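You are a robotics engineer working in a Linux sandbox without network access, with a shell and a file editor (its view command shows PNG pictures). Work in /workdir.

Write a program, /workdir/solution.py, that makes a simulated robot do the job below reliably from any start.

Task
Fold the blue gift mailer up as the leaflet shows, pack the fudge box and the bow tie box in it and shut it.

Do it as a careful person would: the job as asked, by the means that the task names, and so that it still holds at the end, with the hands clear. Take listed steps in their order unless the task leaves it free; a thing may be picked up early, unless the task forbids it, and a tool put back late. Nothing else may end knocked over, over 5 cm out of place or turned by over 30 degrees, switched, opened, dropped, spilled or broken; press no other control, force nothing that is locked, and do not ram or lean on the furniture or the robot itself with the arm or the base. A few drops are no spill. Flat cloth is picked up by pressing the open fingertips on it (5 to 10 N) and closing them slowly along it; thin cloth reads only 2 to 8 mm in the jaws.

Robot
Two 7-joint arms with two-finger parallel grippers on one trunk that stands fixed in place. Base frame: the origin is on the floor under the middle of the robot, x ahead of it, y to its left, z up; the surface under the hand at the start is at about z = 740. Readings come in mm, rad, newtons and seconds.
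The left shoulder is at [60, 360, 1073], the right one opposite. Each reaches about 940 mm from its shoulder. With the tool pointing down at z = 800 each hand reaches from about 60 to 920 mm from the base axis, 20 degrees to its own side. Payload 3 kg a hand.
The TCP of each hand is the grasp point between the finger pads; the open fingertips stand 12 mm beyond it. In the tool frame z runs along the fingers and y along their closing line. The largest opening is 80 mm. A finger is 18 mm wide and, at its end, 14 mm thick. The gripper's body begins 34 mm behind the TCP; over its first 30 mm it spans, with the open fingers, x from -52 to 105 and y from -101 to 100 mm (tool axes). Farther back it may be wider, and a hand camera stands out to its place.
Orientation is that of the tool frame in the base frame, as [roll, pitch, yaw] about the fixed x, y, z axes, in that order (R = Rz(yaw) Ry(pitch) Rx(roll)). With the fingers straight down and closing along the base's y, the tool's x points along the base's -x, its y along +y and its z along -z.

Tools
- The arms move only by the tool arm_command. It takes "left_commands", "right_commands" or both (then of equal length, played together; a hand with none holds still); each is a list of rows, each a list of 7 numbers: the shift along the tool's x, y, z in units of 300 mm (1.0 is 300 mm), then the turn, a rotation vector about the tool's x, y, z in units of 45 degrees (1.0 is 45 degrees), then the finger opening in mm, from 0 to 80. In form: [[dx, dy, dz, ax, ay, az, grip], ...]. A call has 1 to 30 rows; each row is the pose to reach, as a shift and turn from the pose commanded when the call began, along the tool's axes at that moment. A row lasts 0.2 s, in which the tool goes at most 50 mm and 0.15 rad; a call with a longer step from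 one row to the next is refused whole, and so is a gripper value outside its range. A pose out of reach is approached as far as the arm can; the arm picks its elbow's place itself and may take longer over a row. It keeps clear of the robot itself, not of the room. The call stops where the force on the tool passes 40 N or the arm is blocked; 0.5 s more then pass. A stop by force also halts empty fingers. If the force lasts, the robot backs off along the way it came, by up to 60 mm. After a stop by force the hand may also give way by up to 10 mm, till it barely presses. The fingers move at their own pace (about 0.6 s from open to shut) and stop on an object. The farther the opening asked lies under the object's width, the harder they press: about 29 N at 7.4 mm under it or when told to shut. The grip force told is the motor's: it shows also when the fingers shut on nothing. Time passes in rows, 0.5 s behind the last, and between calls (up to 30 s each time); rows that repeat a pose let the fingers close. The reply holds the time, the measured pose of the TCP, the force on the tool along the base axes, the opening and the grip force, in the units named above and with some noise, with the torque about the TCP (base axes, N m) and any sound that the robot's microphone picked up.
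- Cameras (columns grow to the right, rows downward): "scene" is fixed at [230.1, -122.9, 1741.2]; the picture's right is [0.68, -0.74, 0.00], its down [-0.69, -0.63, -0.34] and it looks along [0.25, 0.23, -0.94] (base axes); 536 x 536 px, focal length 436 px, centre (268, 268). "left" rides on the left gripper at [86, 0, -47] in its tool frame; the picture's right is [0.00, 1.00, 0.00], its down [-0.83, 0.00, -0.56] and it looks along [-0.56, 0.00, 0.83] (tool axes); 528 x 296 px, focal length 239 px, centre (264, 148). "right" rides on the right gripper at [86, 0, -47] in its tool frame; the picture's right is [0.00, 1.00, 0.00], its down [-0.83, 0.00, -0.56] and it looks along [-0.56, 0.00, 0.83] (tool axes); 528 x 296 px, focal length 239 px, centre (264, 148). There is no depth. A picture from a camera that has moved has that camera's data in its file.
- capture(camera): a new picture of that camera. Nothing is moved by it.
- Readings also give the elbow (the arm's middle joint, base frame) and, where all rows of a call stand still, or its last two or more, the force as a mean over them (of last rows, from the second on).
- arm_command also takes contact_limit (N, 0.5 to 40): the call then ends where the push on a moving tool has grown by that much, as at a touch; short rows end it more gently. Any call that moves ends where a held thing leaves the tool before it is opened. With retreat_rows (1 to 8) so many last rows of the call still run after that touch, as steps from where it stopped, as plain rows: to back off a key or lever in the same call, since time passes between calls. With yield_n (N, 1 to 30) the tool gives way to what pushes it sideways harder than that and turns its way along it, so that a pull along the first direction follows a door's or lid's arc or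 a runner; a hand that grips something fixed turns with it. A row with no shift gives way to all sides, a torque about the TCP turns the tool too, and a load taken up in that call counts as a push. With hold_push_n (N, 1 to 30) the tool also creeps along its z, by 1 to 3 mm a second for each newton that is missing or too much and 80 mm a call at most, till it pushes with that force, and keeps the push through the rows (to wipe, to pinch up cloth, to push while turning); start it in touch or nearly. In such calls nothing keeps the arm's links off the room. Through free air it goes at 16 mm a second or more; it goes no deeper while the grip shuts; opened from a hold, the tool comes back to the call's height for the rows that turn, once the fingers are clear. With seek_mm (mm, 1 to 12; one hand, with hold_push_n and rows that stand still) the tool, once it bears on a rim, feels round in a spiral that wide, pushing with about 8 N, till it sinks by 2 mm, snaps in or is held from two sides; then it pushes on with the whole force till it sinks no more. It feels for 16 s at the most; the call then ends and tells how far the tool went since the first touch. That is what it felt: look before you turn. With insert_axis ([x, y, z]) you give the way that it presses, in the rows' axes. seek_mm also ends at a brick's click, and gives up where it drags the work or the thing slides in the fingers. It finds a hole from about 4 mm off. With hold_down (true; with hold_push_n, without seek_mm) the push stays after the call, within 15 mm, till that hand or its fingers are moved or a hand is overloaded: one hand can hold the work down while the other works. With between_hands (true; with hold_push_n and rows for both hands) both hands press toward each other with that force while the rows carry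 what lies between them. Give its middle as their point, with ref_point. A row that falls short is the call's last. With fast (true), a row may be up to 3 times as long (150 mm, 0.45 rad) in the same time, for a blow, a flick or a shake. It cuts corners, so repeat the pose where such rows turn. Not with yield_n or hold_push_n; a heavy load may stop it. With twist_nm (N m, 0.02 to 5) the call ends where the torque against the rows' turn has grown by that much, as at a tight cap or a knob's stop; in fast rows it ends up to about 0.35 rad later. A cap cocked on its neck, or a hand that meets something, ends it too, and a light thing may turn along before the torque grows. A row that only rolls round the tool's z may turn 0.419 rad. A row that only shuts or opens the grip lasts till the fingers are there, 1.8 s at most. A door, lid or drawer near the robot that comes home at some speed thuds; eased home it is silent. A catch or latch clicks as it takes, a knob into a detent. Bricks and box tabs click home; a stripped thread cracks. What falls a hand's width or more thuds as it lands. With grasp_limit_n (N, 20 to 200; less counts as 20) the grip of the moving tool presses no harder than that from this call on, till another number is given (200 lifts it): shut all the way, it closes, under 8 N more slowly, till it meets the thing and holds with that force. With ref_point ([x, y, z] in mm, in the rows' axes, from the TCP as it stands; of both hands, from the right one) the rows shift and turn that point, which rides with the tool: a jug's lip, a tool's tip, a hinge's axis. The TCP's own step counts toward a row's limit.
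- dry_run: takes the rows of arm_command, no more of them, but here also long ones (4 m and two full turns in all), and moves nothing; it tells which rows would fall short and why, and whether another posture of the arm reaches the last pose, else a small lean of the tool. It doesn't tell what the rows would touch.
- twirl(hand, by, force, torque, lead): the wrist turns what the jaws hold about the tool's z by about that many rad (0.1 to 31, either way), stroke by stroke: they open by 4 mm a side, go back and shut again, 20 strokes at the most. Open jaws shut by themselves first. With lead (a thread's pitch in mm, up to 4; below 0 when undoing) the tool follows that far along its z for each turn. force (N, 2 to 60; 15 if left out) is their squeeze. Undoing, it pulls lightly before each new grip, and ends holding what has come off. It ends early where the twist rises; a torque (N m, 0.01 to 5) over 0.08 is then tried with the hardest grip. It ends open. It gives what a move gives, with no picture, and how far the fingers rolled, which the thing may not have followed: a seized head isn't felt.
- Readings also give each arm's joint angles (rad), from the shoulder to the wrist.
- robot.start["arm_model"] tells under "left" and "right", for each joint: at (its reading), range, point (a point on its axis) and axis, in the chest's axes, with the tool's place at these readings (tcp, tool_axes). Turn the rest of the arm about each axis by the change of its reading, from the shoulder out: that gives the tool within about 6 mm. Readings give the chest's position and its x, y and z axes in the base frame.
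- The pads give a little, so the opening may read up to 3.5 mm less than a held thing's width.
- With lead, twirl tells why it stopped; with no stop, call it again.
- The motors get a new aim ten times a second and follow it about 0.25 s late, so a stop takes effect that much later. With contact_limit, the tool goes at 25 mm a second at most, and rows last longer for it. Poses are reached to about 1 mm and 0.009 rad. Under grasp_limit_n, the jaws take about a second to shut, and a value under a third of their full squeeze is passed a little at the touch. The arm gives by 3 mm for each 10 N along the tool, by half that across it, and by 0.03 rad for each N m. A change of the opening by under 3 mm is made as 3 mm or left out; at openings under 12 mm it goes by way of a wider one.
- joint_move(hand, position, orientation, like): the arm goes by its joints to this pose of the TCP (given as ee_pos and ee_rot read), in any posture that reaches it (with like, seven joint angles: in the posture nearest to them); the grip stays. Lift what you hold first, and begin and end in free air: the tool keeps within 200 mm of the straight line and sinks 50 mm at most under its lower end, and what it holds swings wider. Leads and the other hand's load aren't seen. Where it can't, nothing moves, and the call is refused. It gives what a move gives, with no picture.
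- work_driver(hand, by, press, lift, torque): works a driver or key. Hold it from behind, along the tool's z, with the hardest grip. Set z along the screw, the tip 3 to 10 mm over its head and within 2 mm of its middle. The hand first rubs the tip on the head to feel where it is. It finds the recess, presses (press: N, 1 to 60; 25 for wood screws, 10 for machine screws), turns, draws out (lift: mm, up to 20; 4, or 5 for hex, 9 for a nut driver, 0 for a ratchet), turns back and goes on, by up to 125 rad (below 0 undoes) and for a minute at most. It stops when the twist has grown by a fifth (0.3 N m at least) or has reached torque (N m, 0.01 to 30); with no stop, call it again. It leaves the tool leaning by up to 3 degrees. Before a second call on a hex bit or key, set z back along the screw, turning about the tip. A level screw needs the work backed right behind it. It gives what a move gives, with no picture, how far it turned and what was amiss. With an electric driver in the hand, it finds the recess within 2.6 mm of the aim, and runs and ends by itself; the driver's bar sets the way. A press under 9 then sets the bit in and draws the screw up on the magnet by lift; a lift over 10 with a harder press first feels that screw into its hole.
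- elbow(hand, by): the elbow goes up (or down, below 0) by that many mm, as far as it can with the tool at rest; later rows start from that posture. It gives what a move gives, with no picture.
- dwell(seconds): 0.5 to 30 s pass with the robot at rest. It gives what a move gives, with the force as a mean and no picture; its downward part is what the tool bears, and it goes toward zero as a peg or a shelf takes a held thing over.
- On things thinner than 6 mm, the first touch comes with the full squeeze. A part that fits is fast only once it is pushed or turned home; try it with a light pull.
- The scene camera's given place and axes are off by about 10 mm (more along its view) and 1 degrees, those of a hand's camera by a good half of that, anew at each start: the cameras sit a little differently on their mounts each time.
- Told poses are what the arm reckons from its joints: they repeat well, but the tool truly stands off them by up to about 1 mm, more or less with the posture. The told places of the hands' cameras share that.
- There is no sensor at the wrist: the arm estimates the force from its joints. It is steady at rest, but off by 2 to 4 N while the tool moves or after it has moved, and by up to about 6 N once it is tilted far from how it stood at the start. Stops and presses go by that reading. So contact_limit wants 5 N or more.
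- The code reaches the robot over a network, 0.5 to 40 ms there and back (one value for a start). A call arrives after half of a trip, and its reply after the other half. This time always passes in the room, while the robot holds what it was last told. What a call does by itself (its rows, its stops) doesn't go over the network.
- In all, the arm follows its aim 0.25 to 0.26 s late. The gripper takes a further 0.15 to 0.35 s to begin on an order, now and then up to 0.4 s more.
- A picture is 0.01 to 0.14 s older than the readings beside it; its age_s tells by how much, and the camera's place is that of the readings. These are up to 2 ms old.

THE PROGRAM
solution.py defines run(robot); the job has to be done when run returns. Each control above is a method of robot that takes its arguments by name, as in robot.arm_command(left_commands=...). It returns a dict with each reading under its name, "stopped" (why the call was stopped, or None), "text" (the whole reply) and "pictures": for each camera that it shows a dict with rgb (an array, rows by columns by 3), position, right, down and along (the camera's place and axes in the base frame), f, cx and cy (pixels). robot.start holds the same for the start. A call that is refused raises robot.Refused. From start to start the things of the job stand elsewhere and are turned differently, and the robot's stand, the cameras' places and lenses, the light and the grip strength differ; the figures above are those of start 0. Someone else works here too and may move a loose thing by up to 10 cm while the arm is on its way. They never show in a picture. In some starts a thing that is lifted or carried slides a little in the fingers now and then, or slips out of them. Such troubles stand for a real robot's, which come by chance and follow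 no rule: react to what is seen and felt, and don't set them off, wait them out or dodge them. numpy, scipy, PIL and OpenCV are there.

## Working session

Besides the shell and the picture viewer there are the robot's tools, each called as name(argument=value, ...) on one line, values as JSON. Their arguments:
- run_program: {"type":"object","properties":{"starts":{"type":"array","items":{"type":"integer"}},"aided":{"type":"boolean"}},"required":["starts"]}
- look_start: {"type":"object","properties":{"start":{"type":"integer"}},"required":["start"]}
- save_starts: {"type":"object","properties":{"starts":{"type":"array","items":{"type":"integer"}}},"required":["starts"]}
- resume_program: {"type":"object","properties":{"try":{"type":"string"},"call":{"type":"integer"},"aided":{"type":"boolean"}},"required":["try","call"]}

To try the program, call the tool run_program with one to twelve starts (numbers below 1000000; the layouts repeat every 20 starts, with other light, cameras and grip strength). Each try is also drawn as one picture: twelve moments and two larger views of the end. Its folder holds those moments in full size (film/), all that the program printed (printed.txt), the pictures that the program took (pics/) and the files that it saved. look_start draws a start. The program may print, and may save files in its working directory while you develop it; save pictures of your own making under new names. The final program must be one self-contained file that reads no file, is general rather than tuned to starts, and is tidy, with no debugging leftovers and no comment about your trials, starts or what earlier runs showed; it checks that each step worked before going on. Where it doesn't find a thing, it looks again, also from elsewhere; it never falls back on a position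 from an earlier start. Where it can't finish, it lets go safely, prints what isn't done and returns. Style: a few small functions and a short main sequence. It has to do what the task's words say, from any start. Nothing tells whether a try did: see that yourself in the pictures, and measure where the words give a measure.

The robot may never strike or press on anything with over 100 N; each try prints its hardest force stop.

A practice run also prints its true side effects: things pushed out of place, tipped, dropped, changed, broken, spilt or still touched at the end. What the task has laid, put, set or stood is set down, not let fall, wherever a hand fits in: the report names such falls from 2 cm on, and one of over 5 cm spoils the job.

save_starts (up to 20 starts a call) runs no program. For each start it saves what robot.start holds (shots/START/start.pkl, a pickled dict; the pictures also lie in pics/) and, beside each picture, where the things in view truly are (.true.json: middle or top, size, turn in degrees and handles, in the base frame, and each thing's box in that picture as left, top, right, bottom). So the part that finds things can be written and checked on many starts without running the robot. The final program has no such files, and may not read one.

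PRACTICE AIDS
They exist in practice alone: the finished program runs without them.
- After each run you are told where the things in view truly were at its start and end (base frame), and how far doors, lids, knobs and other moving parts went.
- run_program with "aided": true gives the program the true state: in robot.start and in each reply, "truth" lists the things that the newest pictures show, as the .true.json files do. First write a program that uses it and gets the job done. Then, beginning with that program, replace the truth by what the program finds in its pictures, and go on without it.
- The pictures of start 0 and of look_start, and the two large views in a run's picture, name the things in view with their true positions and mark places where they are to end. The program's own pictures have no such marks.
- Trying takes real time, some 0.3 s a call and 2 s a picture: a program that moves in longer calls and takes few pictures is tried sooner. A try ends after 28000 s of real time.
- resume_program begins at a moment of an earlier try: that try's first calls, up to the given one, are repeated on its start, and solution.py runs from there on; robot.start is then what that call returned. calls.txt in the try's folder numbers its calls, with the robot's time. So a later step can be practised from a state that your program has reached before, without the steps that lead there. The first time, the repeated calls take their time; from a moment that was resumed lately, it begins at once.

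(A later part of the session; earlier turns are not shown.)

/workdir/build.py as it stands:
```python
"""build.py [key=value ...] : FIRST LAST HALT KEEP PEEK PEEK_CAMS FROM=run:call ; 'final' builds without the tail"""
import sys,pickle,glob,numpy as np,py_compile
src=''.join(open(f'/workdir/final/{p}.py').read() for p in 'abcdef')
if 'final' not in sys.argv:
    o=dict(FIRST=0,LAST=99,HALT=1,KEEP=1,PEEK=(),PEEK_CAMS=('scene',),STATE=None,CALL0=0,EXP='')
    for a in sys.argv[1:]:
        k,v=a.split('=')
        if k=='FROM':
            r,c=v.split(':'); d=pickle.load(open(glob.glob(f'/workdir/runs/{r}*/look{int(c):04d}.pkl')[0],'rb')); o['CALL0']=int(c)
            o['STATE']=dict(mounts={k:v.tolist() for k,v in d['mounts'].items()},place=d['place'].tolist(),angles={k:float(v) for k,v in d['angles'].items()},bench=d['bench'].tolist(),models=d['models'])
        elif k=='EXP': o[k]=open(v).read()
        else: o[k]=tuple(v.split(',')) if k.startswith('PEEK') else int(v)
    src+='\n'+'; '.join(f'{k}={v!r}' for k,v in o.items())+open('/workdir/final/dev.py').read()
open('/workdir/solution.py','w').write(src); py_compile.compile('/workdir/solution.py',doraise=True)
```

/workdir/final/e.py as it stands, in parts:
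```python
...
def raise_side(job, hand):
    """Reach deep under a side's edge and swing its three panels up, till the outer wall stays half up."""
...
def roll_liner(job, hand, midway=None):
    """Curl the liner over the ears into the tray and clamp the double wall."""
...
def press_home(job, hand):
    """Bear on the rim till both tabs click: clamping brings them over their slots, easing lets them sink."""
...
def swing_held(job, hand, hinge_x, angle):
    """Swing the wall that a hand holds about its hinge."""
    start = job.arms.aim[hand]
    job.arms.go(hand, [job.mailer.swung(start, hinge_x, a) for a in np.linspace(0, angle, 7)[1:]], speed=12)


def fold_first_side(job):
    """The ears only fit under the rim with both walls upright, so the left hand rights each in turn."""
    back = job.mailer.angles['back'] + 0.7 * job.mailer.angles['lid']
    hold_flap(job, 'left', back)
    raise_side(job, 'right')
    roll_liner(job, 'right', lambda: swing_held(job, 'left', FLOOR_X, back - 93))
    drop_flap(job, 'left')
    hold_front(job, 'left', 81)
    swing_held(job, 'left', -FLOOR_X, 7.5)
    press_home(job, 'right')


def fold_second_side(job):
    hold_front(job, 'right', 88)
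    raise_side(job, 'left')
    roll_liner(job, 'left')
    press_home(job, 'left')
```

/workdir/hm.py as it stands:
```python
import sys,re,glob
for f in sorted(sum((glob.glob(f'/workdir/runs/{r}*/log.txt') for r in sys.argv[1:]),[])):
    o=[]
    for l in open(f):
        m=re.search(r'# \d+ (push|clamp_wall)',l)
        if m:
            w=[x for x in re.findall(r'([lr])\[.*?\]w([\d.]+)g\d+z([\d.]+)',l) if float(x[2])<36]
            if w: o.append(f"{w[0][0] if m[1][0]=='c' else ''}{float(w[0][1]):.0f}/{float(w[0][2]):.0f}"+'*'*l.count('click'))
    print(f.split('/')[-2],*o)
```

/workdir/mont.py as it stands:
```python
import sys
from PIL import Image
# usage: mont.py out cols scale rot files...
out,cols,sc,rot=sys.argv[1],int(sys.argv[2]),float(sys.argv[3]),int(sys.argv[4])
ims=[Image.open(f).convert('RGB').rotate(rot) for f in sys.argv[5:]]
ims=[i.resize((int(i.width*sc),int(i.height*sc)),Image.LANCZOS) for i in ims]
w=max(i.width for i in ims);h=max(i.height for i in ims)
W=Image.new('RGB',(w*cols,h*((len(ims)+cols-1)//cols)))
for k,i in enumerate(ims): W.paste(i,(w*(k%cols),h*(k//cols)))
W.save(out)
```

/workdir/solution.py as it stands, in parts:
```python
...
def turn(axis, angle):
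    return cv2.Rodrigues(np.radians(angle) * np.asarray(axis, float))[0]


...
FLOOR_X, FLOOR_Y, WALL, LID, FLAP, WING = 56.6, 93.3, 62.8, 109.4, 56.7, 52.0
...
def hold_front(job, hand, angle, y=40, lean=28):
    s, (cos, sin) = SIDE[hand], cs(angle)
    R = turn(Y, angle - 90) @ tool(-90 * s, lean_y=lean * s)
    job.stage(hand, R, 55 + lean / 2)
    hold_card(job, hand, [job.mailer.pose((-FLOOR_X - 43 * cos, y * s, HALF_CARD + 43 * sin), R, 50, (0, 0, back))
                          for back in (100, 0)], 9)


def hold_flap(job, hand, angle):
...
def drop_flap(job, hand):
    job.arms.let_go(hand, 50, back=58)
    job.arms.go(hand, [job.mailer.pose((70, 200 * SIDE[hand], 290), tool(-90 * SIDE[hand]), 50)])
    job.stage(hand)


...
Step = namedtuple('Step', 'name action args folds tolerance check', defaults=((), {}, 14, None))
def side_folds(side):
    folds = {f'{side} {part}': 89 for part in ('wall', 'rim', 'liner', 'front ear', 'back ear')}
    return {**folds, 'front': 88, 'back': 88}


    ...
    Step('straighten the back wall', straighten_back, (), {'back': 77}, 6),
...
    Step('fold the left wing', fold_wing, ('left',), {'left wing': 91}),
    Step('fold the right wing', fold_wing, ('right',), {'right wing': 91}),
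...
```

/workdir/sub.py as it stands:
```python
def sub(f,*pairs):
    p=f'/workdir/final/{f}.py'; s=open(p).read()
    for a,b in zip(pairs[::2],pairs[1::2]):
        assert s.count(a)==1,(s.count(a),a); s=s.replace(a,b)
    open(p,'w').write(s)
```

```bash
cd /workdir; grep -n "stopped" runs/104_start37/log.txt | cut -c1-260; python3 lg.py 104_start55 -v 10 50 | cut -c1-170; ls runs/104_start55/pics | head -30 | grep png | tr '\n' ' '
```

```text
254:  # 283 roll_liner:1012<fold_first_side:1056 l[0, -3, 0]w2.8g36z207.8 r[-1, 2, 2]w19.8g4z29.9  stopped in row 3 (right hand): the held thing left the tool; the commanded pose is now the
256:  # 285 roll_liner:1013<fold_first_side:1056 l[0, -3, 0]w2.8g36z208.0 r[-2, 1, 1]w9.2g15z28.1  stopped in row 3 (right hand): the held thing left the tool; the commanded pose is now the
274:  # 303 push:288<press_home:1035<fold_first_side:1060 l[2, -2, 0]w3.0g36z44.5 r[-1, 1, 3]w13.2g1z21.7  stopped in row 3 (right hand): the force on the tool passed its limit at 41 N (the reading
318:  # 350 roll_liner:1012<fold_second_side:1066 l[0, -3, 1]w18.2g1z29.2 r[2, -1, 5]w3.0g36z43.4  stopped in row 3 (left hand): the held thing left the tool; the commanded pose is now the 
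look 10 [0.02] err [0.7,0.1,0.4] [443.0,-29.0] -21 t0  | off:
# 11 posture:297<stage:574<stand_by:578 l[-1,0,-1]w79.9g0z210.6 r[0,1,0]w79.9g0z255.5
# 12 posture:299<stage:574<stand_by:578 l[-1,-1,-2]w79.9g0z209.9 r[0,0,0]w79.9g0z255.7
# 13 posture:297<stage:574<stand_by:578 l[0,0,-2]w79.9g0z209.8 r[1,2,-1]w79.9g0z210.7
# 14 posture:299<stage:574<stand_by:578 l[-1,0,-1]w79.9g0z209.8 r[2,-1,-1]w79.9g0z210.2
# 15 pick_up:694<set_aside:728<make_room:767 l[0,2,0]w79.9g0z209.8 r[0,-1,0]w79.9g0z149.8
# 18 approach:266<pick_up:701<set_aside:728 l[0,0,-1]w79.9g0z209.9 r[0,0,2]w79.9g0z27.7
# 19 lower:670<pick_up:702<set_aside:728 l[0,0,-1]w79.9g0z209.8 r[2,2,2]w79.9g0z17.7  stopped in row 11 (right hand): the force on the tool changed by as much as was aske
TROUBLE the fingers came down on the fudge box
[443.0,-29.0] -21 t0
# 23 shift:270<let_go:311<clear_hands:1241 l[0,0,-1]w79.9g0z209.8 r[1,-1,0]w79.9g0z19.8
# 24 shift:270<let_go:314<clear_hands:1241 l[0,0,-1]w79.9g0z209.8 r[1,-1,0]w79.9g0z32.1
# 25 shift:270<let_go:315<clear_hands:1241 l[0,1,-2]w79.9g0z209.8 r[2,-2,-1]w79.9g0z142.0
# 26 posture:297<stage:574<clear_hands:1243 l[0,1,-2]w79.9g0z209.7 r[4,0,-1]w79.9g0z210.1
# 27 posture:299<stage:574<clear_hands:1243 l[2,2,-1]w79.9g0z209.7 r[1,-1,2]w79.9g0z210.0
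# 28 shift:270<let_go:311<clear_hands:1241 l[0,2,-1]w79.9g0z212.4 r[1,-1,2]w79.9g0z210.1
# 29 shift:270<let_go:314<clear_hands:1241 l[1,1,-2]w79.9g0z225.3 r[1,-1,2]w79.9g0z210.1
# 30 shift:270<let_go:315<clear_hands:1241 l[1,2,-3]w79.9g0z335.5 r[1,-1,2]w79.9g0z210.1
# 31 posture:297<stage:574<clear_hands:1243 l[-1,2,-1]w79.9g0z209.5 r[0,0,1]w79.9g0z210.1
# 32 posture:299<stage:574<clear_hands:1243 l[0,1,-1]w79.9g0z209.6 r[0,0,1]w79.9g0z210.1
# 33 overlook:509<look:547 l[0,2,-1]w79.9g0z255.2 r[1,1,0]w79.9g0z254.9
look 36 [0.02] err [0.6,0.2,0.4] [443.0,-29.0] -21 t0  | off:
STEP 0 lay the blank straight FAILED call 36 t 44
# 37 posture:297<stage:574<stand_by:578 l[0,0,-1]w79.9g0z209.2 r[2,0,0]w79.9g0z254.9
# 38 posture:299<stage:574<stand_by:578 l[-1,2,-1]w79.9g0z210.0 r[2,0,1]w79.9g0z255.1
# 39 posture:297<stage:574<stand_by:578 l[0,1,-1]w79.9g0z210.2 r[2,0,1]w79.9g0z210.2
# 40 posture:299<stage:574<stand_by:578 l[1,0,-2]w79.9g0z210.2 r[1,-1,1]w79.9g0z209.8
# 41 pick_up:694<set_aside:728<make_room:767 l[1,0,-1]w79.9g0z210.2 r[0,-1,1]w79.9g0z150.2
# 44 approach:266<pick_up:701<set_aside:728 l[-1,0,-1]w79.9g0z210.2 r[2,0,1]w79.9g0z28.4
# 45 lower:670<pick_up:702<set_aside:728 l[0,0,-2]w79.9g0z210.2 r[1,0,2]w79.9g0z5.1
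# 46 grip:274<pick_up:704<set_aside:728 l[0,0,-2]w79.9g0z210.2 r[1,-1,1]w43.6g13z5.2
overhang fudge box -3.0
# 48 shift:270<pick_up:708<set_aside:728 l[-1,1,-3]w79.9g0z210.2 r[0,0,-2]w43.6g13z19.5
# 49 put_down:714<set_aside:730<make_room:767 l[0,2,-2]w79.9g0z210.1 r[2,0,2]w43.6g12z20.8
# 50 lower:670<put_down:715<set_aside:730 l[0,2,-2]w79.9g0z210.2 r[0,1,0]w43.6g13z5.4
000_left.png 000_right.png 000_scene.png 002_left.png 003_right.png 006_left.png 007_right.png 009_left.png 010_right.png 011_scene.png 019_scene.png 020_right.png 023_scene.png 024_left.png 025_right.png 
```

```bash
cd /workdir && ls runs/104_start55/pics | grep png | sed -n 16,24p | tr '\n' ' '; cd runs/104_start55/pics && python3 /workdir/mont.py /workdir/m.png 2 0.9 0 020_right.png 025_right.png $(ls *_right.png | sed -n 8,9p)
```

```text
039_scene.png 040_left.png 041_right.png 048_scene.png 049_right.png 054_right.png 063_scene.png 064_left.png 065_right.png 
```

View /workdir/m.png

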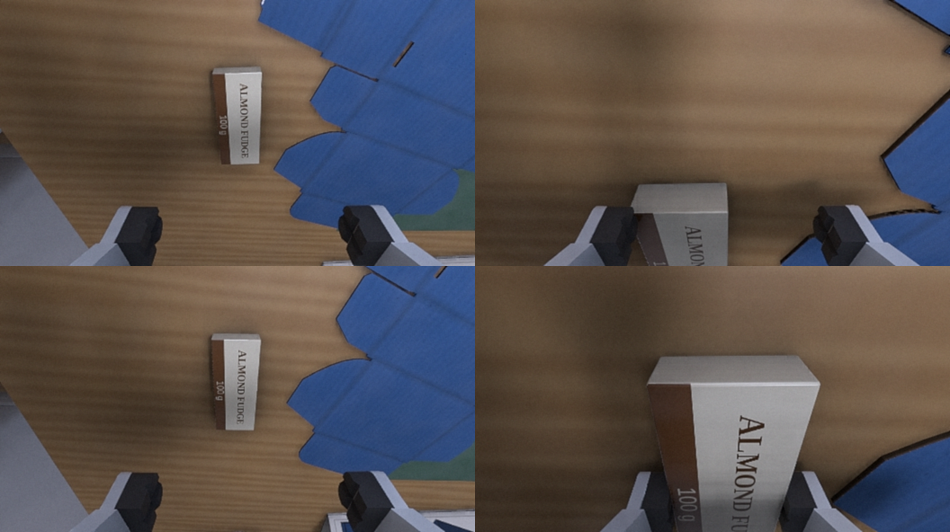

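```bash
cd /workdir && cat > t_l.py <<'E'
import re,glob
for r in sorted(glob.glob('runs/09[249]*')+glob.glob('runs/104*')):
    L=open(r+'/log.txt').read()
    m=re.search(r'STEP 8 .*? ok(.*?)STEP 9',L,re.S)
    if not m: continue
    looks=[l for l in m[1].split('\n') if l.startswith(' look')]
    g=lambda l,ks:' '.join(x for k in ks for x in re.findall(rf'\b{k}=-?\d+',l))
    err=re.search(r'err (\[.*?\])',looks[1])
    fs=re.findall(r'roll_liner:\d+<fold_second_side:\d+ l(\[.*?\])w([\d.]+)g(\d+)z([\d.]+) r(\[.*?\])',m[1])
    print(r[5:],err and err[1].replace(' ',''),g(looks[1],['fr','ba','Lbe','Lfe','Lli','Lri','Lwa']),'|',*[f'{x[1]}g{x[2]}' for x in fs[4:7]],fs[3][4].replace(' ',''),'|',g(looks[-1],['Lli','Lri']))
E
python3 t_l.py
```

```text
092_start0 [0.1,0.3,0.3] fr=89 ba=89 Lbe=90 Lfe=90 Lli=91 Lri=88 Lwa=90 | 30.3g1 17.7g3 16.3g5 [-1,-1,10] | Lli=91 Lri=88
092_start17 [2.2,1.4,0.6] fr=89 Lbe=90 Lfe=90 Lli=89 Lri=91 Lwa=90 | 29.9g1 20.5g10 20.5g16 [2,0,7] | Lli=89 Lri=91
092_start26 [1.6,0.0,0.5] fr=89 ba=89 Lbe=90 Lfe=90 Lli=90 Lri=89 Lwa=90 | 28.6g2 21.1g12 20.4g20 [-2,2,8] | Lli=90 Lri=89
094_start21 [1.6,1.2,-0.2] fr=91 ba=88 Lbe=74 Lfe=79 Lli=88 Lri=17 Lwa=8 | 30.1g0 17.8g0 14.8g0 [0,-1,10] | Lli=88 Lri=17
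094_start22 [0.6,-0.1,-0.3] fr=89 ba=89 Lfe=90 Lli=88 Lri=92 Lwa=90 | 29.8g1 20.2g16 20.2g26 [1,0,13] | Lli=88 Lri=92
094_start25 [0.3,-0.3,0.6] fr=89 ba=89 Lbe=90 Lfe=90 Lli=91 Lri=88 Lwa=90 | 29.1g1 17.7g3 17.7g3 [0,-1,9] | Lli=91 Lri=88
094_start27 [0.9,0.7,0.0] fr=89 ba=89 Lbe=90 Lfe=90 Lli=90 Lri=89 Lwa=90 | 28.1g1 20.5g12 20.5g16 [0,-1,11] | Lli=90 Lri=89Traceback (most recent call last):
  File "/workdir/t_l.py", line 10, in <module>
    print(r[5:],err and err[1].replace(' ',''),g(looks[1],['fr','ba','Lbe','Lfe','Lli','Lri','Lwa']),'|',*[f'{x[1]}g{x[2]}' for x in fs[4:7]],fs[3][4].replace(' ',''),'|',g(looks[-1],['Lli','Lri']))
                                                                                                                                              ~~^^^
IndexError: list index out of range
```

```bash
cd /workdir && sed -i 's/looks\[1\]/looks[max(len(looks)-2,0)]/g; s/    print(r/    if len(fs)>6: print(r/' t_l.py && python3 t_l.py | tail -n +3
```

```text
092_start26 [1.9,-0.2,0.5] fr=89 ba=88 Lbe=75 Lfe=78 | 28.6g2 21.1g12 20.4g20 [-2,2,8] | Lli=90 Lri=89
094_start21 [0.0,2.3,-0.2] fr=88 ba=88 Lbe=74 Lfe=78 | 30.1g0 17.8g0 14.8g0 [0,-1,10] | Lli=88 Lri=17
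094_start22 [0.8,-0.0,0.5] fr=88 ba=89 Lbe=75 Lfe=78 | 29.8g1 20.2g16 20.2g26 [1,0,13] | Lli=88 Lri=92
094_start25 [-0.5,0.1,-0.2] fr=89 ba=88 Lbe=74 Lfe=80 | 29.1g1 17.7g3 17.7g3 [0,-1,9] | Lli=91 Lri=88
094_start27 [1.0,0.3,0.1] fr=88 ba=88 Lbe=74 Lfe=79 | 28.1g1 20.5g12 20.5g16 [0,-1,11] | Lli=90 Lri=89
094_start43 [1.1,-0.4,-0.3] fr=89 ba=88 Lbe=76 Lfe=81 | 29.0g1 18.5g1 17.2g4 [0,-2,8] | Lli=91 Lri=88
099_start21 [-0.4,2.1,0.3] fr=89 ba=88 Lbe=84 Lfe=85 Lwa=47 | 30.1g1 19.6g12 19.3g24 [1,2,12] | Lli=89 Lri=90
099_start30 [2.3,0.5,-0.2] fr=88 ba=88 Lbe=84 Lfe=85 Lwa=47 | 29.9g0 20.5g12 20.2g20 [0,-1,11] | Lli=89 Lri=90
099_start31 [0.7,0.8,0.7] fr=88 ba=88 Lbe=84 Lfe=86 Lli=16 Lwa=48 | 30.4g1 20.3g16 20.1g26 [1,1,5] | Lli=89 Lri=90
099_start33 [1.7,0.8,0.4] fr=88 ba=88 Lbe=85 Lfe=85 Lwa=48 | 27.7g0 20.1g9 19.8g20 [0,2,8] | Lli=89 Lri=90
099_start34 [0.9,1.4,-0.5] fr=88 ba=88 Lbe=84 Lfe=85 Lwa=48 | 30.0g1 20.1g10 20.1g22 [2,-1,10] | Lli=90 Lri=90
099_start35 [1.3,0.8,-0.3] fr=88 ba=88 Lbe=84 Lfe=85 Lli=15 Lwa=48 | 29.1g2 21.3g9 20.4g10 [0,-1,8] | Lli=108 Lri=70
104_start36 [0.8,0.1,0.2] fr=88 ba=88 Lbe=84 Lfe=85 Lli=15 Lwa=47 | 28.4g1 20.5g17 20.0g28 [-1,-2,10] | Lli=90 Lri=90
104_start37 [0.6,0.9,0.4] fr=88 ba=88 Lbe=84 Lfe=84 Lwa=47 | 30.0g1 18.2g1 18.2g1 [2,-1,9] | Lli=90 Lri=89
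104_start38 [0.8,0.9,0.3] fr=88 ba=88 Lbe=84 Lfe=86 Lli=18 Lwa=47 | 31.0g0 20.5g17 20.1g26 [0,-1,8] | Lli=89 Lri=91
104_start39 [0.8,1.4,0.5] fr=88 ba=88 Lbe=85 Lfe=85 Lli=16 Lwa=48 | 30.0g0 20.5g10 20.5g21 [0,0,9] | Lli=89 Lri=90
104_start53 [0.5,-0.1,0.2] fr=88 ba=88 Lbe=84 Lfe=86 Lli=15 Lwa=48 | 29.5g1 20.2g14 19.8g35 [0,1,9] | Lli=88 Lri=91
104_start55 [0.5,1.2,-0.4] fr=88 ba=88 Lbe=84 Lfe=85 Lwa=48 | 29.9g1 20.5g6 20.5g14 [2,1,9] | Lli=89 Lri=90
```

```bash
cd /workdir && cat > t_l.py <<'E'
import re,glob,sys
for r in sorted(sum((glob.glob(f'runs/{a}*') for a in sys.argv[1:]),[])):
    L=open(r+'/log.txt').read()
    m=re.search(r'STEP 10 .*? ok(.*)',L,re.S)
    o=[]; last=None
    for l in (m[1] if m else L).split('\n'):
        if l.startswith(' look'):
            e=re.search(r'err \[.*?, (.*?),',l); a=re.search(r'Lri=(\d+)',l)
            if last: o.append(f"[{last}]")
            o.append(f"{a and a[1]}({e and e[1]})"); last=None
        elif 'bear' in l and '<pin' in l: last=re.search(r' l\[(.*?)\]w\S+?z([\d.]+)',l).expand(r'\1 z\2').replace(', ',',')
    print(r[5:],*o[2:] if m else o)
E
python3 t_l.py 094_start2[257] 099 104 | cut -c1-300
```

```text
094_start22 [4,3,16 z65.3] 92(0.1) 91(-0.3) 91(-0.2) 91(-0.3) [5,2,18 z65.2] 91(-0.6) 94(-0.9) [6,0,19 z65.4] 94(-0.8) 94(-1.6) [6,3,14 z65.3] 94(-1.2) 94(-1.2)
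094_start25 [2,0,14 z65.5] 88(-0.8) 88(-0.9) 88(-0.7) 88(0.2) [1,1,13 z65.4] 88(-0.5) 88(0.3) [1,1,15 z65.3] 88(0.0) 88(0.4)
094_start27 [3,-3,15 z65.4] 89(-0.2) 89(-0.1) 89(-0.3) 89(-0.2) [3,-2,14 z65.3] 89(-0.7) 91(-0.4) [2,-3,17 z65.4] 91(-0.3) 91(-0.3)
099_start21 [2,-3,23 z64.1] 95(2.0) 95(0.3) 95(0.5) 95(0.3) 95(-0.7) 95(0.5) [2,-4,22 z64.5] 95(-0.4) 95(0.3) [1,-2,21 z64.3] 95(0.2) 95(0.2)
099_start30 [1,-1,22 z65.2] 95(0.0) 95(-0.2) 95(0.4) 95(0.4) 95(-0.3) 95(0.2) [0,-2,24 z65.1] 95(-0.6) 95(0.2) [-1,-2,25 z65.2] 95(-0.2) 95(-0.0)
099_start31 [-1,-2,26 z65.4] 95(-0.7) 95(0.0) 95(0.1) 94(-0.3) 94(-0.9) 94(-0.0) [0,-2,23 z65.0] 95(-0.8) 95(-0.2) [-1,-2,22 z65.0] 95(-0.7) 95(-0.1)
099_start33 [-1,-1,25 z64.9] 95(-1.0) 95(-0.2) 95(0.9) 95(0.0) 95(-0.7) 95(0.1) 95(-0.5) 95(0.1) [-4,-1,26 z65.1] 95(-0.6) 95(0.0) [-2,2,24 z63.6] 95(-0.0) 95(0.3)
099_start34 [2,0,23 z65.1] 90(0.2) 95(0.1) 95(0.9) 94(0.4) 94(-0.4) 94(0.0) [2,-2,24 z64.7] 95(-0.2) 95(0.1) [0,0,23 z64.6] 95(-0.6) 95(-0.1)
099_start35 [3,4,26 z64.5] 55(-0.1) 55(-0.6) 55(-0.5) 55(-0.7) None(-0.7) 55(-0.6) [3,5,25 z64.6] 55(-0.6) 59(24.4) 59(1.2) [4,8,26 z63.8] 59(0.9) 52(0.1) [5,5,22 z64.2] 52(-0.3) 50(-5.3) 50(-4.3) 50(-12.3)
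104_start36 [5,2,26 z65.1] 90(-1.0) 95(-0.5) 95(0.1) 94(-0.5) 94(-0.7) 94(-0.5) [6,-1,25 z64.8] 95(-0.9) 95(-0.1) [5,2,26 z64.6] 95(-0.1) 95(-0.3)
104_start37 [2,0,20 z65.6] 89(-1.3) 89(-0.5) 89(0.8) 89(-0.3) 89(-1.7) 89(-0.7) [2,-2,20 z65.3] 90(-1.8) 89(-0.9) [4,-1,19 z65.1] 90(-0.9) 89(-0.8)
104_start38 [0,-2,21 z64.9] 95(-0.5) 95(0.7) 95(1.0) 95(0.7) 95(-0.1) 95(0.6) [-1,-1,22 z64.7] 95(0.1) 95(0.7) [0,-2,21 z64.6] 95(0.4) 95(0.7)
104_start39 [-2,1,24 z65.1] 90(0.3) 95(0.5) 95(0.5) 95(0.5) 95(-0.1) 95(0.4) [-1,0,23 z64.8] 95(-0.4) 95(0.7) [-2,0,22 z64.7] 95(0.6) 95(0.6)
104_start53 [-3,-2,23 z64.4] 95(-0.9) 95(-0.7) 95(0.1) 95(-0.8) 95(-1.2) 95(-0.6) [-1,-1,24 z64.6] 95(-1.4) 95(-0.8) [-1,-1,24 z64.4] 95(-0.8) 95(-0.7)
104_start55 [0,-2,21 z64.7] 95(-0.3) 95(0.1) 95(0.8) 95(0.3) 95(-0.3) 95(0.1) [0,0,23 z64.7] 95(-0.2) 95(0.5) [1,-1,21 z64.7] 95(0.3) 95(0.4)
```

```bash
cd /workdir && python3 build.py final && cp solution.py good_v1.py && mkdir -p v1 && cp final/*.py v1/ && python3 - <<'E'
from sub import sub
s=open('final/e.py').read(); i=s.index('def fold_first_side')
s=s[:i]+'''def fold_first_side(job):
    """The ears only fit under the rim with both walls upright, so the right hand rights each in turn."""
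    back = job.mailer.angles['back'] + 0.7 * job.mailer.angles['lid']
    hold_flap(job, 'right', back)
    raise_side(job, 'left')
    roll_liner(job, 'left', lambda: swing_held(job, 'right', FLOOR_X, back - 93))
    drop_flap(job, 'right')
    hold_front(job, 'right', 81)
    swing_held(job, 'right', -FLOOR_X, 7.5)
    press_home(job, 'left')


def fold_second_side(job):
    hold_front(job, 'left', 88)
    raise_side(job, 'right')
    roll_liner(job, 'right')
    press_home(job, 'right')


'''
open('final/e.py','w').write(s)
sub('f',"""    Step('fold and lock the right side', fold_first_side, (), side_folds('right'), check=clicked),
    Step('fold and lock the left side', fold_second_side, (), side_folds('left'), check=clicked),
""","""    Step('fold and lock the left side', fold_first_side, (), side_folds('left'), check=clicked),
    Step('fold and lock the right side', fold_second_side, (), side_folds('right'), check=clicked),
""")
E
python3 build.py FROM=104_start37:253 FIRST=8 LAST=13 KEEP=0
```

```text
(no output)
```

resume_program(try="104_start37", call=253, aided=true)

```text
start 37: the program ran to its end; ended at 802 s after 211 calls; force stops 0; side effects: none; picture: runs/105_start37/film.png
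truly, at the start (base frame, mm): blue gift mailer middle [572.0, -14.0, 741.0], turned -75.0 degrees; fudge box middle [664.0, -316.0, 749.0], turned 167.0 degrees; blue gift mailer inside top [576.0, -13.0, 743.0], turned -75.0 degrees; bow tie box middle [611.0, 401.0, 749.0], turned -5.0 degrees; blue gift mailer left inner wall middle [523.0, 174.0, 741.0], turned to 0.0 degrees (shut 90.0, open 0.0); blue gift mailer left wall top middle [531.0, 141.0, 741.0], turned to 0.0 degrees (shut 90.0, open 0.0); blue gift mailer left outer wall middle [540.0, 107.0, 741.0], turned to -0.0 degrees (shut 90.0, open 0.0); blue gift mailer left back ear middle [627.0, 119.0, 741.0], turned to 0.0 degrees (shut 90.0, open 0.0); blue gift mailer right inner wall middle [622.0, -202.0, 741.0], turned to 0.0 degrees (shut 90.0, open 0.0); blue gift mailer right wall top middle [613.0, -169.0, 741.0], turned to 0.0 degrees (shut 90.0, open 0.0); blue gift mailer right front ear middle [518.0, -147.0, 741.0], turned to -0.0 degrees (shut 90.0, open 0.0); blue gift mailer right outer wall middle [604.0, -135.0, 741.0], turned to -0.0 degrees (shut 90.0, open 0.0); blue gift mailer left front ear middle [459.0, 75.0, 741.0], turned to -0.0 degrees (shut 90.0, open 0.0); blue gift mailer left lid wing middle [714.0, 132.0, 741.0], turned to 0.0 degrees (shut 90.0, open 0.0); blue gift mailer right back ear middle [685.0, -103.0, 741.0], turned to 0.0 degrees (shut 90.0, open 0.0); blue gift mailer back wall middle [657.0, 9.0, 741.0], turned to -0.0 degrees (shut 90.0, open 0.0)
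truly, at the end (base frame, mm): blue gift mailer middle [533.0, -51.0, 742.0], turned -99.0 degrees; fudge box middle [543.0, -409.0, 749.0], turned 180.0 degrees; blue gift mailer inside top [537.0, -52.0, 743.0], turned -99.0 degrees; bow tie box middle [611.0, 401.0, 749.0], turned -5.0 degrees; blue gift mailer right wall top middle [519.0, -140.0, 805.0], turned to 88.4 degrees (shut 90.0, open 0.0); blue gift mailer right lid wing middle [619.0, -148.0, 846.0], turned to 89.1 degrees (shut 90.0, open 0.0); blue gift mailer left wall top middle [548.0, 38.0, 804.0], turned to 95.0 degrees (shut 90.0, open 0.0); blue gift mailer right outer wall middle [518.0, -143.0, 773.0], turned to 89.6 degrees (shut 90.0, open 0.0); blue gift mailer left lid wing middle [645.0, 14.0, 846.0], turned to 91.0 degrees (shut 90.0, open 0.0); blue gift mailer right inner wall middle [519.0, -136.0, 774.0], turned to 91.0 degrees (shut 90.0, open 0.0); blue gift mailer left outer wall middle [548.0, 41.0, 773.0], turned to 89.6 degrees (shut 90.0, open 0.0); blue gift mailer left inner wall middle [547.0, 35.0, 773.0], turned to 85.3 degrees (shut 90.0, open 0.0); blue gift mailer front wall middle [477.0, -42.0, 773.0], turned to 89.4 degrees (shut 90.0, open 0.0); blue gift mailer lid middle [640.0, -68.0, 824.0], turned to -68.5 degrees (shut 90.0, open 0.0); blue gift mailer tuck flap middle [693.0, -77.0, 872.0], turned to 63.3 degrees (shut 90.0, open 0.0); blue gift mailer back wall middle [589.0, -60.0, 773.0], turned to 89.6 degrees (shut 90.0, open 0.0)
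truly, parts that move: blue gift mailer left inner wall turns from 90 (shut) to 0 (open) degrees: 0 at the start, 0 to 121 on the way, 85.3 at the end; blue gift mailer left wall top turns from 90 (shut) to 0 (open) degrees: 0 at the start, -0.3 to 95 on the way, 95 at the end; blue gift mailer left outer wall turns from 90 (shut) to 0 (open) degrees: -0 at the start, -0 to 93.8 on the way, 89.6 at the end; blue gift mailer left back ear turns from 90 (shut) to 0 (open) degrees: 0 at the start, -3.9 to 140 on the way, 89.5 at the end; blue gift mailer right inner wall turns from 90 (shut) to 0 (open) degrees: 0 at the start, 0 to 132.3 on the way, 91 at the end; blue gift mailer right wall top turns from 90 (shut) to 0 (open) degrees: 0 at the start, -0.4 to 89.6 on the way, 88.4 at the end; blue gift mailer right front ear turns from 90 (shut) to 0 (open) degrees: -0 at the start, -3.6 to 149.5 on the way, 89.5 at the end; blue gift mailer right outer wall turns from 90 (shut) to 0 (open) degrees: -0 at the start, -0 to 90.5 on the way, 89.6 at the end
done
```

```bash
cd /workdir; python3 lg.py 105 | cut -c1-260 | head -20; python3 hm.py 105; python3 t_l.py 105
```

```text
105_start37 bench 8:325 9:376 10:404 11:435 12:464 | err [(-1.7, 1.7), (-1.2, 1.4), (-0.4, 0.7)] misfit 0.41
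105_start37 l9/28 10/21 11/20** 20/20 r9/26 9/22 13/21 9/21 11/19** 20/19
105_start37 88(-0.3) [4,0,22 z65.4] 89(-1.2) 95(-0.1)
```

```bash
cd /workdir && python3 lg.py 105_start37 -v 404 470 | grep -v "posture\|let_go" | cut -c1-190
```

```text
look 404 [0.16,0.31,0.23,0.16,0.31,0.23] err [1.5,0.3,-0.3] [532.0,-54.0] -9 t0 fr=89 Lfe=90 Lli=91 Lwi=91 Lwa=90 Lri=88 Rli=91 Rwi=89 Rwa=90 Rri=88 | off: fr+5 Lwi+6 Rwi-73
STEP 10 fold the left wing ok call 404 t 693
# 407 hold_card:622<hold_front:632<fold_wing:1086 l[1,0,0]w50.0g0z143.8 r[-1,0,0]w79.8g0z255.0
# 408 approach:266<hold_card:623<hold_front:632 l[0,-1,0]w50.0g0z44.8 r[0,0,0]w79.8g0z254.9
# 409 grip:274<pinch:616<hold_card:624 l[0,-1,0]w3.0g36z44.8 r[0,0,0]w79.8g0z254.9
# 410 shift:270<bear:283<hold_card:625 l[-1,1,7]w3.0g36z44.8 r[0,0,0]w79.8g0z255.0
# 411 shift:270<bear:283<hold_card:625 l[-1,1,9]w3.0g36z44.8 r[0,0,0]w79.8g0z255.0
# 412 overlook:509<look:547<confirm:556 l[-1,2,9]w3.0g36z44.8 r[-1,1,0]w79.8g0z255.5
look 414 [0.41,0.41] err [-0.5,0.3,-0.3] [534.0,-54.0] -9 t0 ba=90 fr=89 Lfe=90 Lli=91 Lwi=91 Lwa=90 Lri=88 Rli=91 Rwi=89 Rwa=90 Rri=88 | off: fr+5 Lwi+6 Rwi-73
# 415 overlook:509<look:547<confirm:556 l[-1,1,9]w3.0g35z44.8 r[-2,-2,1]w79.8g0z254.3
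look 417 [0.02] err [-0.9,-0.4,0.0] [534.0,-54.0] -9 t0 ba=90 fr=89 Lbe=90 Lli=91 Lwi=91 Lwa=90 Lri=88 Rli=91 Rwi=89 Rwa=90 Rri=88 | off: fr+4 Lwi+6 Rwi-73
# 420 approach:266<fold_wing:1094 l[0,0,10]w3.0g36z44.7 r[2,-2,2]w79.8g0z105.9
# 421 fold_wing:1095 l[2,0,9]w3.0g36z44.6 r[2,-2,3]w79.8g0z107.0
# 422 wait:293<fold_wing:1096 l[2,0,9]w3.0g37z44.6 r[2,-2,3]w79.8g0z107.0
# 423 fold_wing:1097 l[1,1,9]w2.8g37z44.6 r[3,1,2]w79.8g0z116.5
# 432 overlook:509<look:547 l[0,-1,1]w80.0g0z256.0 r[1,0,0]w79.8g0z254.7
look 435 [0.0,0.06,0.01] err [1.1,-0.3,-0.3] [534.0,-54.0] -9 t0 ba=90 fr=89 Lbe=90 Lli=91 Lwi=91 Lwa=90 Lri=88 Rli=91 Rwi=89 Rwa=90 Rri=88 | off: fr+5 Lwi+5
STEP 11 fold the right wing ok call 435 t 754
# 438 pin_rim:611<fold_flap:1104 l[3,0,0]w70.0g0z96.6 r[-1,0,0]w79.8g0z254.6
# 439 pin:592<pin_rim:612<fold_flap:1104 l[2,-1,0]w70.0g0z80.4 r[-1,-1,0]w79.8g0z254.5
# 440 approach:266<pin:594<pin_rim:612 l[2,-1,0]w70.0g0z77.2 r[-1,-1,0]w79.8g0z254.5
# 441 pin:596<pin_rim:612<fold_flap:1104 l[3,0,6]w69.8g0z66.0 r[-1,-1,0]w79.8g0z254.6
# 442 shift:270<bear:283<pin:597 l[4,0,20]w70.0g0z65.5 r[-1,-1,0]w79.8g0z254.7
# 443 shift:270<bear:283<pin:597 l[4,0,22]w69.8g0z65.4 r[-1,0,0]w79.8g0z254.7
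# 444 overlook:509<look:547<confirm:556 l[4,0,22]w69.8g0z65.4 r[-1,-1,-1]w79.8g0z255.2
look 446 [0.0] err [0.1,-1.2,0.2] [534.0,-54.0] -9 t0 ba=90 fr=89 Lli=91 Lwi=91 Lwa=90 Lri=89 Rli=91 Rwi=89 Rwa=90 Rri=88 | off: fr+6 Lwi+6
# 447 fold_flap:1111 l[2,0,23]w69.8g0z65.3 r[0,-2,-1]w49.8g0z258.9
# 448 approach:266<fold_flap:1112 l[2,-2,21]w69.8g0z64.9 r[1,-1,1]w49.8g0z192.9
# 449 grip:274<pinch:616<fold_flap:1113 l[2,-2,21]w69.8g0z64.9 r[0,-1,0]w2.8g36z193.8
# 450 fold_flap:1114 l[2,-4,20]w69.8g0z64.3 r[0,0,4]w2.8g36z74.1
# 451 fold_flap:1114 l[2,-4,19]w69.8g0z64.3 r[0,-1,5]w2.8g36z40.0
# 452 wait:293<fold_flap:1117 l[2,-4,19]w69.8g0z64.3 r[0,0,4]w2.8g36z40.0
# 453 grip:274<fold_flap:1118 l[2,-4,20]w69.8g0z64.3 r[2,0,4]w29.8g0z39.8
# 454 fold_flap:1119 l[1,-4,19]w69.8g0z64.3 r[0,1,0]w59.8g0z191.0
# 455 shift:270<fold_flap:1120 l[2,-3,19]w69.8g0z64.3 r[0,-1,1]w59.8g0z239.9
# 461 overlook:509<look:547 l[1,0,0]w80.0g0z255.4 r[2,0,0]w79.8g0z254.6
look 464 [0.0,0.48,0.0] err [1.7,-0.1,-0.2] [533.0,-51.0] -9 t0 ba=90 fr=89 Lli=85 Lwi=91 Lwa=90 Lri=95 li=-68 Rli=91 Rwi=89 Rwa=90 Rri=88 fl=63 | off: fr+5 Lli+4 Lwi+4 Lri-6 li-4
STEP 12 fold the flap ok call 464 t 802
```

```bash
cd /workdir && python3 lg.py 105_start37 -v 253 404 | grep  "^look" | cut -c1-220; python3 lg.py 105_start37 -v 376 404 | cut -c1-150 | tail -n +3
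```

```text
look 258 [0.01] err [0.2,-0.1,0.4] [534.0,-56.0] -11 t0 fr=80 Lbe=80 Lfe=84 Rbe=80 Rfe=86 Rli=14 Rwi=15 | off: fr+3 Lbe+8 Rbe+7
look 269 [0.0] err [0.6,1.0,-0.3] [532.0,-56.0] -10 t0 ba=75 fr=80 Lbe=80 Lfe=84 Rbe=80 Rfe=86 Rwi=15 | off: fr+4 Lbe+8 Rbe+6
look 280 [0.01,0.13,0.01] err [0.3,1.4,-0.4] [530.0,-55.0] -10 t0 ba=74 Lbe=80 Lfe=84 Lli=16 Lwa=49 Rbe=80 Rfe=86 Rwi=15 fl=2 | off: Lbe+8 Rbe+6
look 325 [0.0,0.07,0.0] err [0.2,0.4,-0.3] [530.0,-55.0] -10 t0 Lbe=90 Lfe=90 Lli=91 Lwa=90 Lri=88 Rbe=80 Rfe=86 Rli=14 Rwi=15 | off: Rbe+6
look 334 [0.0] err [0.0,-0.8,-0.2] [530.0,-55.0] -10 t0 ba=88 fr=88 Lbe=90 Lfe=90 Lli=91 Lwa=90 Lri=88 Rbe=80 Rfe=86 Rwi=15 | off: fr+6 Rbe+6
look 345 [0.17,0.34,0.32,0.17,0.35,0.17] err [-1.7,0.2,0.5] [531.0,-55.0] -10 t0 ba=87 fr=88 Lbe=90 Lfe=90 Lli=91 Lwa=90 Lri=88 li=-6 Rbe=84 Rfe=86 Rwa=46 | off: ba-3 fr+6 li+5
look 376 [0.14,0.22,0.14] err [-0.7,0.1,0.7] [531.0,-55.0] -10 t0 fr=89 Lfe=90 Lli=91 Lwa=90 Lri=88 li=-6 Rfe=90 Rli=91 Rwi=89 Rwa=90 Rri=88 | off: fr+5 li+4 Rwi-73
look 386 [0.01] err [-0.1,1.2,-0.2] [531.0,-54.0] -9 t1 ba=89 fr=89 Lfe=90 Lli=91 Lwa=90 Lri=88 li=-6 Rli=91 Rwi=89 Rwa=90 Rri=88 | off: fr+5 li+4 Rwi-73
look 404 [0.16,0.31,0.23,0.16,0.31,0.23] err [1.5,0.3,-0.3] [532.0,-54.0] -9 t0 fr=89 Lfe=90 Lli=91 Lwi=91 Lwa=90 Lri=88 Rli=91 Rwi=89 Rwa=90 Rri=88 | off: fr+5 Lwi+6 Rwi-73
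# 377 posture:297<stage:574<hold_front:631 l[2,0,0]w80.0g0z254.4 r[1,0,1]w80.0g0z209.5
# 378 posture:299<stage:574<hold_front:631 l[2,-2,0]w80.0g0z254.5 r[1,0,0]w80.0g0z210.0
# 379 hold_card:622<hold_front:632<fold_wing:1086 l[0,-1,0]w80.0g0z254.6 r[0,-1,1]w50.0g0z143.3
# 380 approach:266<hold_card:623<hold_front:632 l[0,-2,0]w80.0g0z254.4 r[0,0,2]w50.0g0z43.9
# 381 grip:274<pinch:616<hold_card:624 l[0,-2,0]w80.0g0z254.4 r[0,0,2]w2.8g36z44.4
# 382 shift:270<bear:283<hold_card:625 l[0,-2,0]w80.0g0z254.4 r[0,-1,7]w2.8g36z44.3
# 383 shift:270<bear:283<hold_card:625 l[0,-2,0]w80.0g0z254.5 r[-1,-2,12]w2.8g36z44.3
# 384 overlook:509<look:547<confirm:556 l[1,-1,0]w80.0g0z255.1 r[-1,-3,12]w2.8g36z44.3
look 386 [0.01] err [-0.1,1.2,-0.2] [531.0,-54.0] -9 t1 ba=89 fr=89 Lfe=90 Lli=91 Lwa=90 Lri=88 li=-6 Rli=91 Rwi=89 Rwa=90 Rri=88 | off: fr+5 li+4 Rwi
# 387 posture:297<stage:574<poker:899 l[2,0,0]w80.0g0z203.9 r[-1,-2,12]w2.8g36z44.3
# 388 posture:299<stage:574<poker:899 l[3,-1,0]w80.0g0z204.2 r[0,-2,12]w2.8g35z44.2
# 389 approach:266<fold_wing:1094 l[3,0,-1]w80.0g0z106.6 r[0,-1,11]w2.8g36z44.2
# 390 fold_wing:1095 l[2,2,-1]w79.8g0z107.5 r[1,-1,11]w2.8g36z44.2
# 391 wait:293<fold_wing:1096 l[2,1,-1]w79.8g0z107.7 r[0,-2,11]w2.8g36z44.2
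# 392 fold_wing:1097 l[3,0,-2]w80.0g0z117.1 r[0,-2,10]w2.8g36z44.2
# 393 posture:297<stage:574<fold_wing:1098 l[1,-1,-2]w80.0g0z211.0 r[0,-2,11]w2.8g35z44.2
# 394 posture:299<stage:574<fold_wing:1098 l[1,-2,0]w80.0g0z209.9 r[0,-2,12]w2.8g36z44.2
# 395 shift:270<let_go:311<release:581 l[1,-2,0]w80.0g0z209.7 r[0,0,4]w2.8g36z44.2
# 396 grip:274<let_go:313<release:581 l[1,-2,0]w80.0g0z209.6 r[1,1,1]w39.8g0z43.2
# 397 shift:270<let_go:314<release:581 l[1,-2,0]w80.0g0z209.6 r[0,0,-1]w39.8g0z55.1
# 398 shift:270<let_go:315<release:581 l[0,-2,0]w80.0g0z209.5 r[1,-1,-1]w39.8g0z164.4
# 399 posture:297<stage:574<release:582 l[1,0,0]w80.0g0z209.5 r[0,-1,0]w39.8g0z210.9
# 400 posture:299<stage:574<release:582 l[2,0,0]w80.0g0z209.6 r[2,0,0]w39.8g0z209.9
# 401 overlook:509<look:547 l[2,-1,1]w80.0g0z255.4 r[-1,-2,0]w79.8g0z254.9
look 404 [0.16,0.31,0.23,0.16,0.31,0.23] err [1.5,0.3,-0.3] [532.0,-54.0] -9 t0 fr=89 Lfe=90 Lli=91 Lwi=91 Lwa=90 Lri=88 Rli=91 Rwi=89 Rwa=90 Rri=88 |
STEP 10 fold the left wing ok call 404 t 693
```

```bash
cd /workdir && python3 lg.py 105_start37 -v 331 345 | cut -c1-150; ls runs/105_start37/pics | grep png | tr '\n' ' '; ls runs/105_start37/film; sed -n '333,348p' runs/105_start37/calls.txt | tr '\n' ';'
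```

```text
# 331 shift:270<bear:283<hold_card:625 l[-1,0,7]w3.0g36z44.8 r[0,0,1]w80.0g0z254.7
# 332 overlook:509<look:547<confirm:556 l[0,1,6]w3.0g36z44.8 r[0,0,0]w80.0g0z255.6
look 334 [0.0] err [0.0,-0.8,-0.2] [530.0,-55.0] -10 t0 ba=88 fr=88 Lbe=90 Lfe=90 Lli=91 Lwa=90 Lri=88 Rbe=80 Rfe=86 Rwi=15 | off: fr+6 Rbe+6
# 335 posture:297<stage:574<raise_side:975 l[-1,1,7]w3.0g36z44.8 r[1,0,2]w80.0g0z209.5
# 336 posture:299<stage:574<raise_side:975 l[-1,1,7]w3.0g36z44.8 r[0,0,2]w80.0g0z210.0
# 337 raise_side:976<fold_second_side:1065 l[-1,1,8]w3.0g36z44.8 r[1,-1,1]w80.0g0z107.5
# 338 approach:266<raise_side:977<fold_second_side:1065 l[0,0,7]w3.0g36z44.8 r[1,-1,1]w80.0g0z26.8
# 339 raise_side:978<fold_second_side:1065 l[1,2,8]w3.0g36z44.9 r[0,-5,7]w80.0g1z115.2
# 340 raise_side:978<fold_second_side:1065 l[1,2,8]w3.0g36z44.9 r[1,-4,6]w80.0g0z112.6
# 341 wait:293<raise_side:979<fold_second_side:1065 l[1,3,8]w3.0g36z44.9 r[1,-4,6]w80.0g0z112.6
# 342 raise_side:980<fold_second_side:1065 l[2,-2,6]w3.0g36z44.6 r[0,1,0]w80.0g0z159.5
# 343 overlook:509<look:547<raise_side:981 l[2,-1,7]w3.0g36z44.6 r[0,0,-1]w80.0g0z255.8
look 345 [0.17,0.34,0.32,0.17,0.35,0.17] err [-1.7,0.2,0.5] [531.0,-55.0] -10 t0 ba=87 fr=88 Lbe=90 Lfe=90 Lli=91 Lwa=90 Lri=88 li=-6 Rbe=84 Rfe=86 Rw
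295_right.png 298_scene.png 299_left.png 300_right.png 310_scene.png 311_left.png 321_scene.png 322_left.png 367_scene.png 368_left.png 369_right.png 377_scene.png 378_right.png 388_scene.png 389_right.png 419_scene.png 420_left.png 421_right.png 430_scene.png 431_left.png 448_scene.png 449_left.png 450_right.png 459_scene.png 460_right.png 462_scene.png 463_right.png 480_scene.png 481_left.png 482_right.png 492_scene.png 493_right.png 509_scene.png 510_left.png 511_right.png 00_0s.png
01_40s.png
02_86s.png
03_128s.png
04_184s.png
05_295s.png
06_414s.png
07_562s.png
08_640s.png
09_693s.png
10_754s.png
11_802s.png
333 562.0 s capture;334 562.2 s capture;335 563.7 s arm_command;336 565.9 s joint_move;337 567.3 s arm_command;338 569.0 s arm_command;339 575.5 s arm_command;340 576.4 s arm_command;341 578.9 s dwell;342 580.4 s arm_command;343 582.8 s arm_command;344 582.8 s capture;345 582.9 s capture;346 588.3 s arm_command;347 590.5 s joint_move;348 592.5 s arm_command;
```

View /workdir/runs/105_start37/film.png

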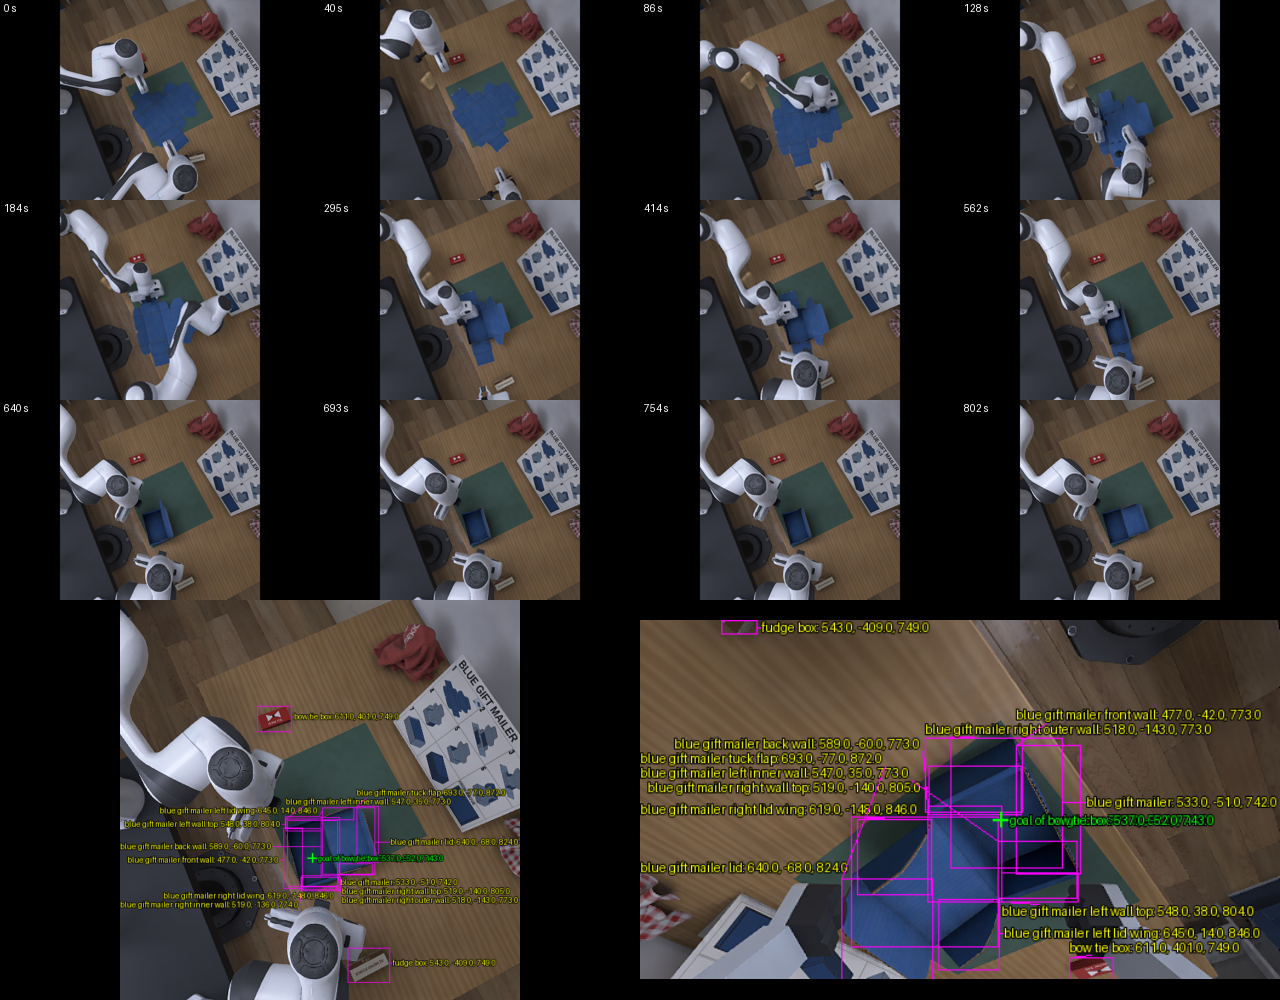

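```bash
cd /workdir/runs/105_start37/pics && python3 /workdir/mont.py /workdir/m.png 2 0.9 0 378_right.png 389_right.png
```

```text
(no output)
```

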